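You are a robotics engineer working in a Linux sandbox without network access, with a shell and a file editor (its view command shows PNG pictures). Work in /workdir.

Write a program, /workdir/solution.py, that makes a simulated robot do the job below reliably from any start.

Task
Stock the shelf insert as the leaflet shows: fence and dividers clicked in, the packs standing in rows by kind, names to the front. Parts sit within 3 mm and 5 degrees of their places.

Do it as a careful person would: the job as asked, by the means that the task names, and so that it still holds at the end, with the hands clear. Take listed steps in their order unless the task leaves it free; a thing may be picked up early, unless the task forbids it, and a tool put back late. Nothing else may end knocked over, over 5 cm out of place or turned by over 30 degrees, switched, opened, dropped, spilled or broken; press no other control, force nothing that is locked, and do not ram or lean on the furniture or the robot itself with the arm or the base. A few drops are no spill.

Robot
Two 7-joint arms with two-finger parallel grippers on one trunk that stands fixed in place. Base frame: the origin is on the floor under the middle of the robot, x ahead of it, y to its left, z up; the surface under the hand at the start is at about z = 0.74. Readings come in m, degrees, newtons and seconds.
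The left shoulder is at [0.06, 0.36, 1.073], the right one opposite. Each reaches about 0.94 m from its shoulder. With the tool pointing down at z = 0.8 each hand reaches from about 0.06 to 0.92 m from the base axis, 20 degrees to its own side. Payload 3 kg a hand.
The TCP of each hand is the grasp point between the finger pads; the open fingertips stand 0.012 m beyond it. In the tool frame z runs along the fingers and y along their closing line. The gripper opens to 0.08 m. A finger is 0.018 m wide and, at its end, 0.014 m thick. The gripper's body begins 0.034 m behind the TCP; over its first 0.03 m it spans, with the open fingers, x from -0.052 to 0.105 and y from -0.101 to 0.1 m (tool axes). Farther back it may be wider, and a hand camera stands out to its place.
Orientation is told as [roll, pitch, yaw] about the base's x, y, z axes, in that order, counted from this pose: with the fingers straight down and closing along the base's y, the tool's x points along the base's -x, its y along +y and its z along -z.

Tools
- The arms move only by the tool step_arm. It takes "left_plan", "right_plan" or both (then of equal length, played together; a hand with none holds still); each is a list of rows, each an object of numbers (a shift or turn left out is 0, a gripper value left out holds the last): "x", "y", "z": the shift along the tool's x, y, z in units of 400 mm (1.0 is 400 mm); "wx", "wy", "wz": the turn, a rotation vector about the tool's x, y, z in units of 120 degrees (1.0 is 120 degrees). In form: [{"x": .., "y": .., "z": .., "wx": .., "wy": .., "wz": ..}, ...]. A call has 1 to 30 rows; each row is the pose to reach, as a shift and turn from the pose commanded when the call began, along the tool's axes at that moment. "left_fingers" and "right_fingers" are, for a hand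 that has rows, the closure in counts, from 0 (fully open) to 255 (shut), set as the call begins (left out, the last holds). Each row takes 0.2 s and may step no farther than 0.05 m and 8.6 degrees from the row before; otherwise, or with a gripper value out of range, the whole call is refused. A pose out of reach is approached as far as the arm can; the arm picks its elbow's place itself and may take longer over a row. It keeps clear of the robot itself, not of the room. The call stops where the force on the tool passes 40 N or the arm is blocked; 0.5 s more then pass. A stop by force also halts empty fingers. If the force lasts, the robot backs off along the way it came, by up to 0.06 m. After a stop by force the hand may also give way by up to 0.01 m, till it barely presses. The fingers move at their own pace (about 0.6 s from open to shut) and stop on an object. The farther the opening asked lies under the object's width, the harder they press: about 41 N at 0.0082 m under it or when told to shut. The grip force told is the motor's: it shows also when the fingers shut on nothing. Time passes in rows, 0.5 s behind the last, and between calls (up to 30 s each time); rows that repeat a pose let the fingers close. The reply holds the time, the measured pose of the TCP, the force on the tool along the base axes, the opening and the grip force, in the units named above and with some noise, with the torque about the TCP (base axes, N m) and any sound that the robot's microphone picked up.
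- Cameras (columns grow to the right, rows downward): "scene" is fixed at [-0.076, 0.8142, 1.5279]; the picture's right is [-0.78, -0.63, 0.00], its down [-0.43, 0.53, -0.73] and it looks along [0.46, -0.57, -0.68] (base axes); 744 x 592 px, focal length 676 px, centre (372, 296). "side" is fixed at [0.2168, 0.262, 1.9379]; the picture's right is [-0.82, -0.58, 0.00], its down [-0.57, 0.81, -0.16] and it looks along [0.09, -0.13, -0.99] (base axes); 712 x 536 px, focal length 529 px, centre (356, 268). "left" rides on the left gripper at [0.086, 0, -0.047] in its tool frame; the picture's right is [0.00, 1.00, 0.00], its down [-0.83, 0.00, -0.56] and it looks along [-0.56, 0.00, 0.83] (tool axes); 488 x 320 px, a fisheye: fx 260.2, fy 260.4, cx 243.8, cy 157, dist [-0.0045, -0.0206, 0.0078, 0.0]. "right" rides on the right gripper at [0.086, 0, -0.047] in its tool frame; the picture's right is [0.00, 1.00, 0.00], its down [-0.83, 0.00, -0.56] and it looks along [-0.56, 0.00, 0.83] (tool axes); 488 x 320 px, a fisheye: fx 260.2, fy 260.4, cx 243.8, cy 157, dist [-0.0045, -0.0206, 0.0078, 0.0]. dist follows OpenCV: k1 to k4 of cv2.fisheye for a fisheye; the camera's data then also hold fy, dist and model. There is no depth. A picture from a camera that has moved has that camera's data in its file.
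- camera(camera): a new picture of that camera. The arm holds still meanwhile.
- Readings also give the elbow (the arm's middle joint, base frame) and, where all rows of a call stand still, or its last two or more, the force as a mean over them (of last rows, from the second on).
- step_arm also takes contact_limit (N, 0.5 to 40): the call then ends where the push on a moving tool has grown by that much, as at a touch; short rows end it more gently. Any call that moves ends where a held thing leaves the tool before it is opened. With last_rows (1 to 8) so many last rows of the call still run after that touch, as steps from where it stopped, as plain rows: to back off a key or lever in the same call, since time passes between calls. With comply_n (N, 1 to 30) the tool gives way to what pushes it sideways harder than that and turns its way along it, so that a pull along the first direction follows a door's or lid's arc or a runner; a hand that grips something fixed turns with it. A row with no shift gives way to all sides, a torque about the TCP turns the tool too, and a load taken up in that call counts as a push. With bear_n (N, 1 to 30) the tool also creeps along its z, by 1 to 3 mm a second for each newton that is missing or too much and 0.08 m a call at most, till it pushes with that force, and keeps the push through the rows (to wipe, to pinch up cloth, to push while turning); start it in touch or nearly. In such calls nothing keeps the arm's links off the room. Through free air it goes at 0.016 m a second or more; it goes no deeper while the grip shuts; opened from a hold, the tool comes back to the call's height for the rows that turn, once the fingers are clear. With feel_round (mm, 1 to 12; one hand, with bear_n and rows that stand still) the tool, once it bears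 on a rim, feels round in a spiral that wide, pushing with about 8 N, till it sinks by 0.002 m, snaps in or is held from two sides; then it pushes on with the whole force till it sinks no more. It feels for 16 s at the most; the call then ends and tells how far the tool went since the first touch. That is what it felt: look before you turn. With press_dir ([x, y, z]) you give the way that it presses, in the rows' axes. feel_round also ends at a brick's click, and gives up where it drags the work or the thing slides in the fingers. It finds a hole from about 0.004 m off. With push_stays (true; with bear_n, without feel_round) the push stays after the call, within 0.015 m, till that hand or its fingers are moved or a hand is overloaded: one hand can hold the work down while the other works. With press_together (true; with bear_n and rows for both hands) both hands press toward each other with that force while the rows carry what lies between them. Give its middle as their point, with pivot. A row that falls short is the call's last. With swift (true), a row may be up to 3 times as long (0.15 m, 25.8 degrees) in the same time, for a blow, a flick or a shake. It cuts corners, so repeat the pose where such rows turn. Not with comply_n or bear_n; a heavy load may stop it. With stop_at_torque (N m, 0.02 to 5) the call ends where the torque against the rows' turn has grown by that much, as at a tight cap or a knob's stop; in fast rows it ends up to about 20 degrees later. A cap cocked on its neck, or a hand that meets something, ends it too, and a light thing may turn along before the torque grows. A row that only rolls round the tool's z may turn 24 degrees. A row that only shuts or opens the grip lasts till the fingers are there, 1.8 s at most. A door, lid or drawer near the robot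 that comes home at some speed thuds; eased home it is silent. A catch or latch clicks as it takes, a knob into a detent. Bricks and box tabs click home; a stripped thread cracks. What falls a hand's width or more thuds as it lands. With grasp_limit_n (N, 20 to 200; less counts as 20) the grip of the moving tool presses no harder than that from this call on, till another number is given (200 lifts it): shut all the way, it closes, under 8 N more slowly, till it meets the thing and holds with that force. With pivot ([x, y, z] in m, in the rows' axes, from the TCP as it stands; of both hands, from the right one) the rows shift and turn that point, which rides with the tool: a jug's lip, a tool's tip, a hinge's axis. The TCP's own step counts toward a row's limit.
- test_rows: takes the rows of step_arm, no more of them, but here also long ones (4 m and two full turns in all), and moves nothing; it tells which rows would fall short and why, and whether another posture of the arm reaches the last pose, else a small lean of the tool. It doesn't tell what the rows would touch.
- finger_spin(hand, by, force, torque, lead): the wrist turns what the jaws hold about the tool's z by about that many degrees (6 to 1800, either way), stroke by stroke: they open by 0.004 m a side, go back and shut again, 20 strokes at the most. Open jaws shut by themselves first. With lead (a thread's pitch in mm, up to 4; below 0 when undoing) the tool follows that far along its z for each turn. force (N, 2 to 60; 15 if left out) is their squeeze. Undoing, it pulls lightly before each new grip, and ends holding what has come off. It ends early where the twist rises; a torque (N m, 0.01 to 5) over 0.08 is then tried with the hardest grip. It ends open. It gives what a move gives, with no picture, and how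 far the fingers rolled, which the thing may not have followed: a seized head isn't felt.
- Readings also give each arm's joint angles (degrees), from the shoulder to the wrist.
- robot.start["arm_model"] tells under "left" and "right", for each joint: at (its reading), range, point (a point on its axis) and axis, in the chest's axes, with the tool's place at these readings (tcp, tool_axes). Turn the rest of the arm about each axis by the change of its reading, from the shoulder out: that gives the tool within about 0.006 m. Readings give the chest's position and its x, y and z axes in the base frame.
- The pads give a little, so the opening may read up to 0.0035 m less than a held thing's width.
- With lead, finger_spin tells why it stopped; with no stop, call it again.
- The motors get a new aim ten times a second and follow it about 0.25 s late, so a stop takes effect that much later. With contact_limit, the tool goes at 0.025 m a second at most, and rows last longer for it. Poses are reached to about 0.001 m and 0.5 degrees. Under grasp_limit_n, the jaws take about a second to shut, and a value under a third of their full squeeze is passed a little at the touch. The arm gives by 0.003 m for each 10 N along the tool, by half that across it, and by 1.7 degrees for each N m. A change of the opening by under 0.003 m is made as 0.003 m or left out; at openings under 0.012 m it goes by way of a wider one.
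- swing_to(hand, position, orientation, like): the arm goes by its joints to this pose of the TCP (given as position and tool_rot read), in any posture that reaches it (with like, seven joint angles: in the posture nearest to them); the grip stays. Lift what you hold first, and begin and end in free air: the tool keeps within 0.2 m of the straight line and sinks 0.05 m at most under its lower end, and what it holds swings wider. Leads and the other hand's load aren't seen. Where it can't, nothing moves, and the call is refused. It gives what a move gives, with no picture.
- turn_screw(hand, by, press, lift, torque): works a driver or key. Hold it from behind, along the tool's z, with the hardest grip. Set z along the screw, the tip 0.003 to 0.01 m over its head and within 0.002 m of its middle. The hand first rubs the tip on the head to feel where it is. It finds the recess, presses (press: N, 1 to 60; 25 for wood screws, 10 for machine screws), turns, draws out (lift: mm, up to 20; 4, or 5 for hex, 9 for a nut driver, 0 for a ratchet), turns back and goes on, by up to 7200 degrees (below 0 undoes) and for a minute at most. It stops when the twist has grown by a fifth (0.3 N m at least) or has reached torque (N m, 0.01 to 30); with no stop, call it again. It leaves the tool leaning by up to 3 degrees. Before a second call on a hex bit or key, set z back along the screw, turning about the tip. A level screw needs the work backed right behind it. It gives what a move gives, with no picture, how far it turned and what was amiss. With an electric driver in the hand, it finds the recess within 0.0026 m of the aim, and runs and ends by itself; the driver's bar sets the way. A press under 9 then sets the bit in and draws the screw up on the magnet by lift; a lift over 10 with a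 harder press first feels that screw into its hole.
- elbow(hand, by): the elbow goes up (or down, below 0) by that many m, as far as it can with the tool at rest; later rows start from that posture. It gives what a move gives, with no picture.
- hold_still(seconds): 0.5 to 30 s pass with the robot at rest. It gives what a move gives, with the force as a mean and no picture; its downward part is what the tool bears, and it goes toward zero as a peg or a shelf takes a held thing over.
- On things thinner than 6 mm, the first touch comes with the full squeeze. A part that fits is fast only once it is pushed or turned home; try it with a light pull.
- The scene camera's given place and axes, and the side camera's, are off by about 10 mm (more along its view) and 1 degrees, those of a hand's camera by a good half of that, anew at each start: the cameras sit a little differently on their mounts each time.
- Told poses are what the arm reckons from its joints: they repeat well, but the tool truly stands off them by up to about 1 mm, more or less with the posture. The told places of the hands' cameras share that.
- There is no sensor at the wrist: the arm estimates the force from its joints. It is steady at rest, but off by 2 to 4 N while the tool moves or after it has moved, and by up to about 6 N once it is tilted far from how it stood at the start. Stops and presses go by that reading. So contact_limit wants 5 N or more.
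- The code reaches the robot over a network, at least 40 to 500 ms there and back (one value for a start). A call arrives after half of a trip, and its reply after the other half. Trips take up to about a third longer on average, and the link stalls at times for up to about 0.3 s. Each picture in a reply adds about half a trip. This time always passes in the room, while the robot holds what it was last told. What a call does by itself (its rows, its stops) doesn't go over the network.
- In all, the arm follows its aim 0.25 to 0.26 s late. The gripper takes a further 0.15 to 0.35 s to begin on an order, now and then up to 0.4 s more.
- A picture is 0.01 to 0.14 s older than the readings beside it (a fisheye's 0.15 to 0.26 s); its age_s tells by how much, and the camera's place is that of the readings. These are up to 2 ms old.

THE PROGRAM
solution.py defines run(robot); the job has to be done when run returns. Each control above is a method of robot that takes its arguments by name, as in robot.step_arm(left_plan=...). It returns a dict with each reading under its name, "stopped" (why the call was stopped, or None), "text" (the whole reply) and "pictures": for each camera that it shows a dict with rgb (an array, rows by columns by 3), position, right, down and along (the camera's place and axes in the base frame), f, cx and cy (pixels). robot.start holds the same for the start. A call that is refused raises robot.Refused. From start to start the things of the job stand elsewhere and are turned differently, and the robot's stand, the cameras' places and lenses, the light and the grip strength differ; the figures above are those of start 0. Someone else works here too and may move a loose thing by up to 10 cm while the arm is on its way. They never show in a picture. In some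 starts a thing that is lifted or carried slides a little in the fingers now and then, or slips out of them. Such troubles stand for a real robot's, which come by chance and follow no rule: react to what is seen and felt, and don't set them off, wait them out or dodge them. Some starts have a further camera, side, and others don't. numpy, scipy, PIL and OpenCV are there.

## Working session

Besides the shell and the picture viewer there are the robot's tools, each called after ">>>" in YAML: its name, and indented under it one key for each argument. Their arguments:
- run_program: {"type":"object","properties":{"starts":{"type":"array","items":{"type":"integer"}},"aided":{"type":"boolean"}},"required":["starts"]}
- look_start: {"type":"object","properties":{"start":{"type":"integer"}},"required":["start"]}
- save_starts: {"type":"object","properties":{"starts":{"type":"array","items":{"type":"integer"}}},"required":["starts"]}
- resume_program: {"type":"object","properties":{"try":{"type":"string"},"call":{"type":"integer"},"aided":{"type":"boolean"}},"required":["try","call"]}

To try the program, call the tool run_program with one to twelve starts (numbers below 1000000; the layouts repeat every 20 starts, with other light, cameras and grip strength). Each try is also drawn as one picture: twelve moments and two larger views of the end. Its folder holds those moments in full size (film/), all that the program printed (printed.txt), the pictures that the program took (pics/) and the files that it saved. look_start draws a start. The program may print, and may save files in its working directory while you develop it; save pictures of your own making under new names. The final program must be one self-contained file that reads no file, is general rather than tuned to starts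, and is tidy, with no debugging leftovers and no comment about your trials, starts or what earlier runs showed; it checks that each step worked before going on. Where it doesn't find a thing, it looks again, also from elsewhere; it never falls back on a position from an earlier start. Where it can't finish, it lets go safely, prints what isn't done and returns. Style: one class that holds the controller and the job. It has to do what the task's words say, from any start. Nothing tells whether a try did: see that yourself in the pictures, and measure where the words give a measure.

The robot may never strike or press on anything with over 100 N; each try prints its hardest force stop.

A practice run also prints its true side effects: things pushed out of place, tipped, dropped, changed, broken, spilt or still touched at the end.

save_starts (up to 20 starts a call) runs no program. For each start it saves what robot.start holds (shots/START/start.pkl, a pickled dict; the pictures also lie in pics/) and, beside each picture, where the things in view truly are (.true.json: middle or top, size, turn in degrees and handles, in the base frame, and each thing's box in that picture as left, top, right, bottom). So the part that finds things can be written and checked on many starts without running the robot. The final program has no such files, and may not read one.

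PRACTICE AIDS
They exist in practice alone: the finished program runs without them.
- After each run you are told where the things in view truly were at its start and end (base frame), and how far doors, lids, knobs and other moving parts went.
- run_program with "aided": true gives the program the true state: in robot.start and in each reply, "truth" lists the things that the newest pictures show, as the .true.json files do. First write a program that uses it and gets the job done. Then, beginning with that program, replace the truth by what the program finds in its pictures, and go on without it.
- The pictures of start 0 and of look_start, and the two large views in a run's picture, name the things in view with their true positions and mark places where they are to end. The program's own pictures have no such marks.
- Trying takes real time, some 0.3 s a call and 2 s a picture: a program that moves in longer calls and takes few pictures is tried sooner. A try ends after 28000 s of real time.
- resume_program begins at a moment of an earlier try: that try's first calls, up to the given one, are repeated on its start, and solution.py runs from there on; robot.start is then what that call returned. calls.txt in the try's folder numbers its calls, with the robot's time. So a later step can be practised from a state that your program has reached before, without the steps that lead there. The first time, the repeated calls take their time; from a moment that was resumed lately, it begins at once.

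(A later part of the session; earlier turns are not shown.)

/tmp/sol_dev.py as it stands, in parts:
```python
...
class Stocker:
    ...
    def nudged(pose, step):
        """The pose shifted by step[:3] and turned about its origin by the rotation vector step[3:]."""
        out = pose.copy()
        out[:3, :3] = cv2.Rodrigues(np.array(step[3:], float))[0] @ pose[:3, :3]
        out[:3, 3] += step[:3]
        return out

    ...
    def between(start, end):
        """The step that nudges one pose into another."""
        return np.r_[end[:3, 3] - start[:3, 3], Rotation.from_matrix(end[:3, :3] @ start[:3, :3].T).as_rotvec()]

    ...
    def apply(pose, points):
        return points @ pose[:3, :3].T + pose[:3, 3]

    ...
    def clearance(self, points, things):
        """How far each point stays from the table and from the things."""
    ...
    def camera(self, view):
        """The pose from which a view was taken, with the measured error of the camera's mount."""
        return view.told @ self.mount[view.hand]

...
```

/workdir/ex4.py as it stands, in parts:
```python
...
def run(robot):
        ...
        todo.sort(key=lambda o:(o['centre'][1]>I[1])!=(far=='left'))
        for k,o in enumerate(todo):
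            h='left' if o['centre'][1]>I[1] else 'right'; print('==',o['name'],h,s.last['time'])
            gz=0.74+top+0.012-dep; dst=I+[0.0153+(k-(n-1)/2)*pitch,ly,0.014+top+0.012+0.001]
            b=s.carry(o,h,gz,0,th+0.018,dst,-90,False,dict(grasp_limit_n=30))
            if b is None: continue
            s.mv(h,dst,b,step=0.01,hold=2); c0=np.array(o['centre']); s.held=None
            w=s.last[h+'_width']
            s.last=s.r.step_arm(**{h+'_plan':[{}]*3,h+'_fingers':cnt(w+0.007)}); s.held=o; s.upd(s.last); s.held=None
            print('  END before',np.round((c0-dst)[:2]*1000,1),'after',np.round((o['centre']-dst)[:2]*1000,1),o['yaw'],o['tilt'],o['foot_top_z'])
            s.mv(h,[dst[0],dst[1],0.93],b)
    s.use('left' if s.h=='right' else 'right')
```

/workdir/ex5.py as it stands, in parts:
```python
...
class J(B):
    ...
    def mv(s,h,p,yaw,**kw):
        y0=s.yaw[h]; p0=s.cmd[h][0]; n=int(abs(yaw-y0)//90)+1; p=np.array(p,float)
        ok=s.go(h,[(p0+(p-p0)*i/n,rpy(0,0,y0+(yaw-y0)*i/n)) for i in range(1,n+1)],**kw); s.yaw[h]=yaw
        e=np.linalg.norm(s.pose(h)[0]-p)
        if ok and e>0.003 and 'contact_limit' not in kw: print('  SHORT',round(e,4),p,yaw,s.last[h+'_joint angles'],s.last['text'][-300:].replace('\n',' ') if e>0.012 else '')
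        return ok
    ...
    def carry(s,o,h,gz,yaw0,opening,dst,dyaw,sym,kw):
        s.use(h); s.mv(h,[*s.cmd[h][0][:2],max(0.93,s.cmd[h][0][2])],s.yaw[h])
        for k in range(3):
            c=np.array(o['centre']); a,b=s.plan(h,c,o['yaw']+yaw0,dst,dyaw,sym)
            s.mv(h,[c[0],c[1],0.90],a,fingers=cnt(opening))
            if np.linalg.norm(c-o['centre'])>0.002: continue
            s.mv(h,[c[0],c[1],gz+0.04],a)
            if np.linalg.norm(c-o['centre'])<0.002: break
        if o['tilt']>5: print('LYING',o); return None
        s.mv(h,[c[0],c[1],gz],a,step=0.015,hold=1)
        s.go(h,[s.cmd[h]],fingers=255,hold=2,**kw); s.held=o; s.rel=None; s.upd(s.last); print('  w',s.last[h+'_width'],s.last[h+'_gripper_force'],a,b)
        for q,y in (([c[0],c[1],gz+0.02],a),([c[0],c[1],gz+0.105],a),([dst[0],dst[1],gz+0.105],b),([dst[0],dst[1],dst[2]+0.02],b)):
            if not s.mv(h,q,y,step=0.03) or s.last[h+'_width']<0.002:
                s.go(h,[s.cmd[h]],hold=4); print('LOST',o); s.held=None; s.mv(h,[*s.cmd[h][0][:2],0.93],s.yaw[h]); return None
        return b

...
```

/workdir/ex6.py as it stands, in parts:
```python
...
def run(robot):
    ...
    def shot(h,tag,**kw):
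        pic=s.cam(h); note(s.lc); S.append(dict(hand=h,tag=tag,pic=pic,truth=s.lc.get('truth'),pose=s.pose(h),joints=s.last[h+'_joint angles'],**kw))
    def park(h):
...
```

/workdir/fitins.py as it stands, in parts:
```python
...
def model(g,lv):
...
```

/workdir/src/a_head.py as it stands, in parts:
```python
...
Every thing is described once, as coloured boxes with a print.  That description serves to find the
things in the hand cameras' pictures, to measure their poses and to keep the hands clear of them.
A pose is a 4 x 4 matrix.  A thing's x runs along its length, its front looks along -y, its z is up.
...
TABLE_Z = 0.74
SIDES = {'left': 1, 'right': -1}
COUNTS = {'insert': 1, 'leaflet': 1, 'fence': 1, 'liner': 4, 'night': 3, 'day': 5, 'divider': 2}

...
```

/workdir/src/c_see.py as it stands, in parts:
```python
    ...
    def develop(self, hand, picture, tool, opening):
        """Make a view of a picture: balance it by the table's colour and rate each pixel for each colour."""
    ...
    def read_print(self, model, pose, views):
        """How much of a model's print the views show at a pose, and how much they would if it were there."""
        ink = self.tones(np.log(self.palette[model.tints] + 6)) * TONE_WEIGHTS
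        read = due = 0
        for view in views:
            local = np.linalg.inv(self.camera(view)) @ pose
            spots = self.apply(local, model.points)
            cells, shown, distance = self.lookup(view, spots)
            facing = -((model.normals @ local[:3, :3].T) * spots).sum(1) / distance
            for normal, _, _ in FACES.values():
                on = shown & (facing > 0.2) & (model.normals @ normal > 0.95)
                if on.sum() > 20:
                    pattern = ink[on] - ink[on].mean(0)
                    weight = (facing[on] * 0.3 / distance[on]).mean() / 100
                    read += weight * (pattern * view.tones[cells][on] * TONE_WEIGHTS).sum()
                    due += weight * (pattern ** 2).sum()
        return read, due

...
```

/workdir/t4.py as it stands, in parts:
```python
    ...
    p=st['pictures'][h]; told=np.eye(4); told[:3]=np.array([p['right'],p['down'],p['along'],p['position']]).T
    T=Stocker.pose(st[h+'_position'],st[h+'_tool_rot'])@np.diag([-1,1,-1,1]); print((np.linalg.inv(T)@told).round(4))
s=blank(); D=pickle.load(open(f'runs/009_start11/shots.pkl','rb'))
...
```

View /workdir/v/m.png

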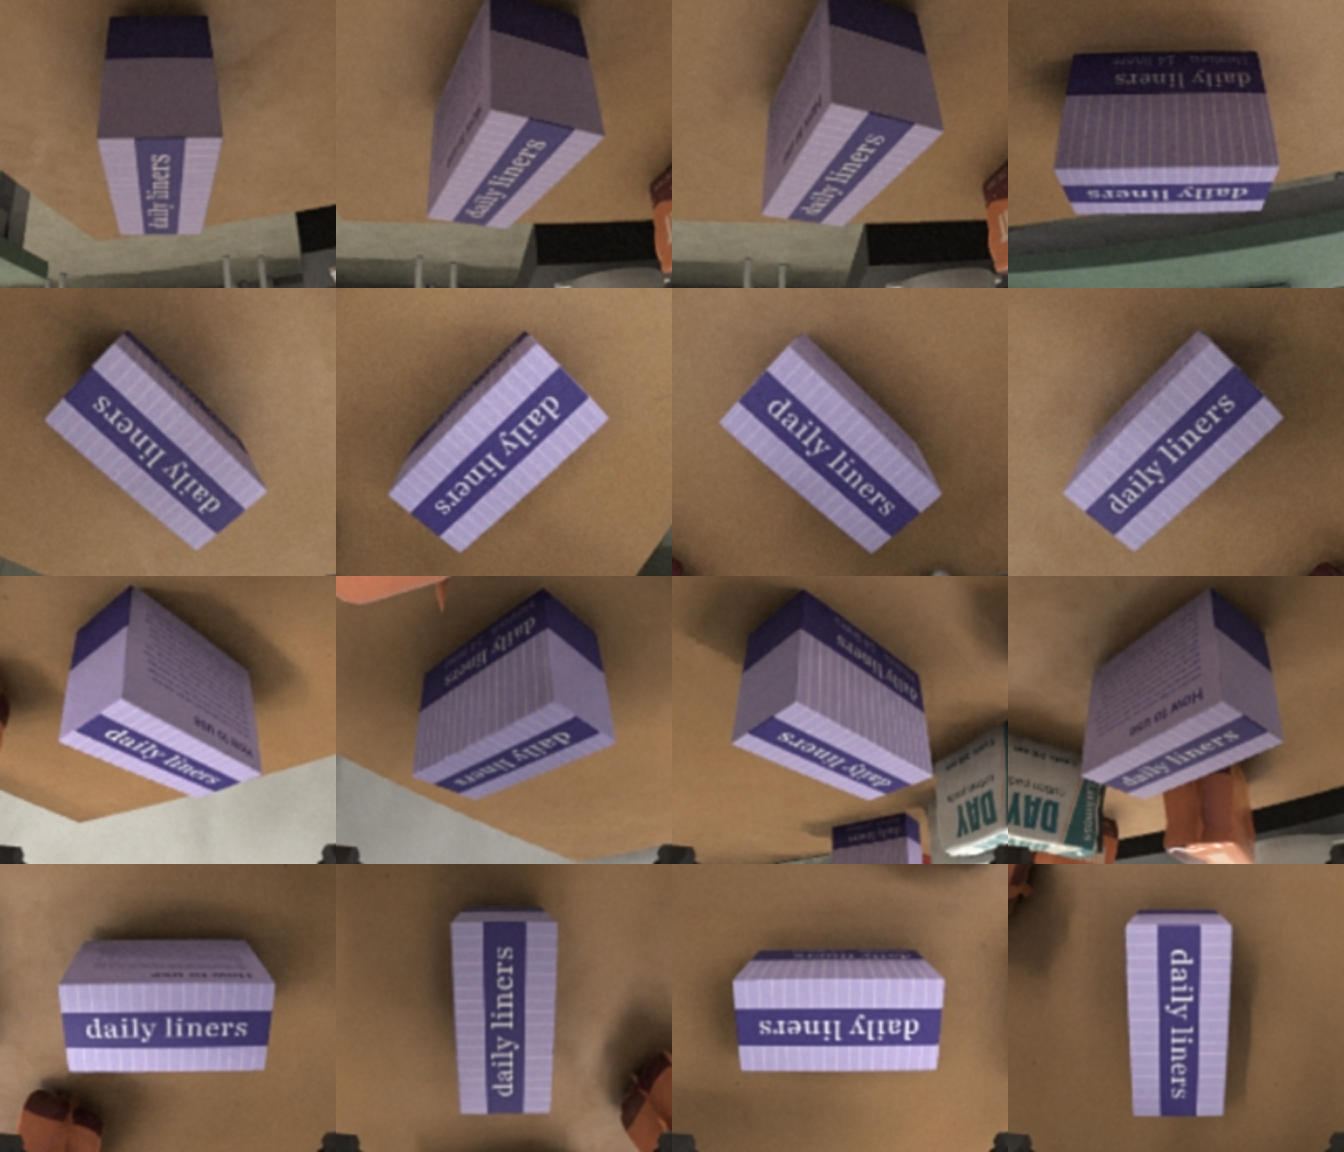

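```bash
cd /workdir; python - <<'E'
p='src/c_see.py'; s=open(p).read()
s=s.replace("""        read = due = 0
""","""        inner = (np.abs(model.points) > model.high - 0.005).sum(1) == 1
        read = due = 0
""").replace("on = shown & (facing > 0.2) &","on = shown & inner & (facing > 0.3) &")
open(p,'w').write(s)
p='src/a_head.py'; s=open(p).read()
s=s.replace("COUNTS = {","""SHOULDER = np.array((0.06, 0.36, 1.073))
PARKED_JOINTS = (-20, -30, 0, 125, 0, 80, -20)
DOWN = np.diag((-1.0, 1.0, -1.0, 1.0))  # the tool with its fingers straight down
TIP = 0.012  # how far the fingertips stand beyond the TCP
CAMERA_AT, CAMERA_TILT = (0.086, 0, -0.047), 34.2
SAFE_Z = TABLE_Z + 0.09  # nothing that stands on the table, but the leaflet, is as high

# Pictures for the first survey: the point looked at (y toward the hand's side), distance, tilt and yaw.
SURVEY = [((0.5, 0.55), 0.42, 25, 80), ((0.5, 0.33), 0.42, 25, 80), ((0.45, 0.45), 0.42, 15, 0),
          ((0.68, 0.3), 0.44, 28, 0), ((0.5, 0.5), 0.42, 15, -90), ((0.5, 0.25), 0.42, 15, -90),
          ((0.55, 0), 0.42, 15, -90), ((0.5, 0), 0.42, 20, 0)]
# Pictures of the insert that calibrate a hand's camera: distance, tilt and yaw.
ORBIT = [(0.3, 20, 45), (0.26, 45, 0), (0.3, 5, 0), (0.25, 34, -45), (0.26, 34, -90), (0.3, 10, -90), (0.28, 45, -135)]

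STEPS = ('fence', 'divider', 'day', 'night', 'liner')
COUNTS = {""")
open(p,'w').write(s)
E
cat > src/d_arm.py <<'E'

    # ------------------------------------------------------------------ arms

    def tool(self, hand):
        return self.pose(self.reading[hand + '_position'], self.reading[hand + '_tool_rot']) @ DOWN

    def opening(self, hand):
        return self.reading[hand + '_width']

    @staticmethod
    def shoulder(hand):
        return SHOULDER * (1, SIDES[hand], 1)

    def station(self, hand, pose, roll=0):
        """A tool pose as radius and bearing from the shoulder, height, lean and the wrist's roll.

        The roll counts from the middle of the wrist's range, and is the one nearest to the given roll.
        """
        x, y, _ = pose[:3, 3] - self.shoulder(hand)
        turn = Rotation.from_matrix((pose @ DOWN)[:3, :3])
        bearing, yaw = np.arctan2(y, x), 2 * np.arctan2(*turn.as_quat()[2:])
        lean = (turn * Rotation.from_rotvec((0, 0, -yaw))).as_rotvec()
        roll += (SIDES[hand] * (yaw - bearing) + np.pi / 4 - roll + np.pi) % (2 * np.pi) - np.pi
        return np.array((np.hypot(x, y), bearing, pose[2, 3], *lean[:2], roll))

    def here(self, hand):
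        return self.station(hand, self.tool(hand), np.radians(self.reading[hand + '_joint angles'][6] + 45))

    def route(self, hand, stations, step, turn):
        """Tool poses through the stations, at most step m and turn degrees apart, with a rest at each."""
        poses = []
        for start, end in zip(stations, stations[1:]):
            radius, bearing, height, lean_x, lean_y, roll = end - start
            length = np.linalg.norm((radius, bearing * max(start[0], end[0]), height))
            angle = np.degrees(abs(bearing + SIDES[hand] * roll) + np.hypot(lean_x, lean_y))
            for radius, bearing, height, lean_x, lean_y, roll in np.linspace(
                    start, end, int(max(length / step, angle / turn)) + 2)[1:]:
                at = (*self.shoulder(hand)[:2] + radius * np.array((np.cos(bearing), np.sin(bearing))), height)
                upright = self.pose(at, (0, 0, np.degrees(bearing + SIDES[hand] * (roll - np.pi / 4)))) @ DOWN
                poses.append(self.nudged(upright, (0, 0, 0, lean_x, lean_y, 0)))
            poses.append(poses[-1])
        return poses

    def rows(self, hand, poses):
        back = np.linalg.inv(self.tool(hand))
        steps = [self.between(np.eye(4), back @ pose) / np.repeat((0.4, np.radians(120)), 3) for pose in poses]
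        return {hand + '_plan': [dict(zip(('x', 'y', 'z', 'wx', 'wy', 'wz'), step.tolist())) for step in steps]}

    def strain(self, hand, pose):
        """A quick guess at how awkward a tool pose is for an arm: above 1, it is hardly in reach."""
        stretch = np.linalg.norm(pose[:3, 3] - 0.21 * pose[:3, 2] - self.shoulder(hand))
        return max(abs(stretch - 0.545) / 0.255, abs(self.station(hand, pose)[5]) / np.pi)

    def reaches(self, hand, stations):
        """Whether the arm can follow the way through the stations from where it is."""
        poses = self.route(hand, [self.here(hand), *stations], 0.3, 70)
        poses = [pose for pose, following in zip(poses, poses[1:] + [None]) if pose is not following]
        try:
            return 'every row is in reach' in self.robot.test_rows(**self.rows(hand, poses))['text']
        except self.robot.Refused:
            return False

    def note(self, reply):
        self.reading = reply
        if self.held:
            self.held.pose = self.tool(self.held.hand) @ self.held.grip

    def drive(self, hand, stations, step=0.04, **options):
        """Go through the stations.  Tells whether the way was gone to its end; with a contact_limit it may end early."""
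        poses = self.route(hand, [self.here(hand), *stations], step, 6 if self.held else 8)
        for first in range(0, len(poses), 30):
            self.note(self.robot.step_arm(**self.rows(hand, poses[first:first + 30]), **options))
            self.heard += self.reading['text']
            if self.held and self.opening(self.held.hand) < 0.4 * self.held.width:
                raise RuntimeError(f'the {self.held.kind} slipped out of the fingers')
            if self.reading['stopped'] and 'contact_limit' not in options:
                raise RuntimeError(f'the {hand} arm was stopped: {self.reading["stopped"]}')
            if self.reading['stopped']:
                return False
        return True

    def move(self, hand, pose, step=0.02, **options):
        """Go straight to a pose nearby."""
        return self.drive(hand, [self.station(hand, pose, self.here(hand)[5])], step, **options)

    @staticmethod
    def jaws(hand, opening):
        return {hand + '_fingers': int(round(255 * (1 - min(opening / 0.08, 1))))}

    def set_jaws(self, hand, opening, **options):
        """Open or shut the fingers, and wait until they stand still."""
        for _ in range(6):
            before = self.opening(hand)
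            self.note(self.robot.step_arm(**{hand + '_plan': [{}] * 2}, **self.jaws(hand, opening), **options))
            now = self.opening(hand)
            if abs(now - opening) < 0.001 or abs(now - before) < 0.0005 and self.reading[hand + '_gripper_force'] > 15:
                break

    @staticmethod
    def skin(box, spacing):
        """Points all over the surface of a box, given in mm."""
        ends = np.reshape(box, (3, 2))
        points = np.array(list(product(*(np.linspace(*pair, int(np.ptp(pair) / spacing) + 2) for pair in ends))))
        return points[(points[..., None] == ends).any((1, 2))] / 1000

    def hand_points(self, opening):
        """Points on the two fingers, and on the rest of the hand, in the tool's axes."""
        finger = self.finger_skin + (0, opening / 2, 0)
        return np.vstack((finger, finger * (1, -1, 1))), self.body_skin

    def room(self, poses, points, things):
        """How far points that ride on the tool stay from everything at these poses."""
        return self.clearance(np.vstack([self.apply(pose, points) for pose in poses]), things).min()

    def way(self, hand, start, pose, load=None, grip=None):
        """Stations from a station to a pose: up as far as needed to pass over everything, across and down."""
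        end = self.station(hand, pose)
        points = np.vstack(self.hand_points(0.08))[::3]
        if load:
            points = np.vstack((points, self.apply(grip, np.vstack((load.model.corners, load.model.points[:200])))))
        things = [thing for thing in self.things if thing is not load]
        for height in np.arange(SAFE_Z, 1.25, 0.012):
            ends = [np.r_[station[:2], max(station[2], height), station[3:]] for station in (start, end)]
            poses = self.route(hand, [ends[0], *ends], 0.025, 10)
            lowest = min((points @ pose[2, :3]).min() + pose[2, 3] for pose in poses)
            if lowest > SAFE_Z and self.room(poses, points, things) > 0.011:
                break
        return [ends[0]] * int(ends[0][2] > start[2]) + [ends[1]] + [end] * int(ends[1][2] > end[2])

    def travel(self, hand, pose, **options):
        self.drive(hand, self.way(hand, self.here(hand), pose), **options)

    def park(self, hand):
        """Take an arm out of the way, into its usual posture."""
        if hand not in self.parked:
            pose = self.pose((0.38, 0.5 * SIDES[hand], 1.2)) @ DOWN
            self.travel(hand, pose, **self.jaws(hand, 0.08))
            if np.abs(np.subtract(self.reading[hand + '_joint angles'], PARKED_JOINTS)).max() > 25:
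                try:
                    self.note(self.robot.swing_to(hand=hand, position=pose[:3, 3].tolist(), orientation=[0, 0, 0],
                                                  like=list(PARKED_JOINTS)))
                except self.robot.Refused:
                    print(f'The {hand} arm keeps its posture.')
            self.parked.add(hand)

    def use(self, hand):
        """Give one arm the room over the table."""
        self.park(self.other(hand))
        self.parked.discard(hand)

    @staticmethod
    def other(hand):
        return 'left' if hand == 'right' else 'right'

    def nearer(self, point):
        return min(SIDES, key=lambda hand: np.linalg.norm(point - self.shoulder(hand)))

    # ------------------------------------------------------------------ looking

    def look(self, hand):
        picture = self.robot.camera(camera=hand)['pictures'][hand]
        return self.develop(hand, picture, self.tool(hand), self.opening(hand))

    def facing(self, point, distance, tilt, yaw):
        """The tool pose whose camera looks at a point, tilted from straight down toward the direction yaw."""
        pose = self.pose(point, (0, CAMERA_TILT - tilt, yaw)) @ DOWN
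        along = np.array((-np.sin(np.radians(CAMERA_TILT)), 0, np.cos(np.radians(CAMERA_TILT))))
        return pose @ self.pose(-distance * along - CAMERA_AT)

    def look_from(self, hand, poses):
        """Take a picture from the first of the poses that is clear and in reach."""
        self.use(hand)
        points = np.vstack(self.hand_points(0.08))
        fit = (pose for pose in poses if self.strain(hand, pose) < 1 and self.room([pose], points, self.things) > 0.02)
        for pose in islice(fit, 6):
            stations = self.way(hand, self.here(hand), pose)
            if self.reaches(hand, stations):
                self.drive(hand, stations, **self.jaws(hand, 0.08))
                return [self.look(hand)]
        return []

    def look_around(self, hand, point, distance, count):
        """Take pictures of a point from several sides."""
        views, yaws = [], self.station(hand, self.pose(point) @ DOWN)[1] * 180 / np.pi + SIDES[hand] * np.array((-60, 60, -150))
        for yaw in yaws[:count]:
            views += self.look_from(hand, [self.facing(point, distance + more, tilt, yaw + off) for more, off, tilt
                                           in product((0, 0.08), (0, -25, 25), (32, 45, 15))])
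        return views

    def survey(self, hand):
        """Take pictures of a hand's half of the table."""
        self.use(hand)
        views, side = [], SIDES[hand]
        for (x, y), distance, tilt, yaw in SURVEY:
            self.travel(hand, self.facing((x, y * side, TABLE_Z), distance, tilt, yaw * side), **self.jaws(hand, 0.08))
            views.append(self.look(hand))
        return views
E
```

```text
(no output)
```

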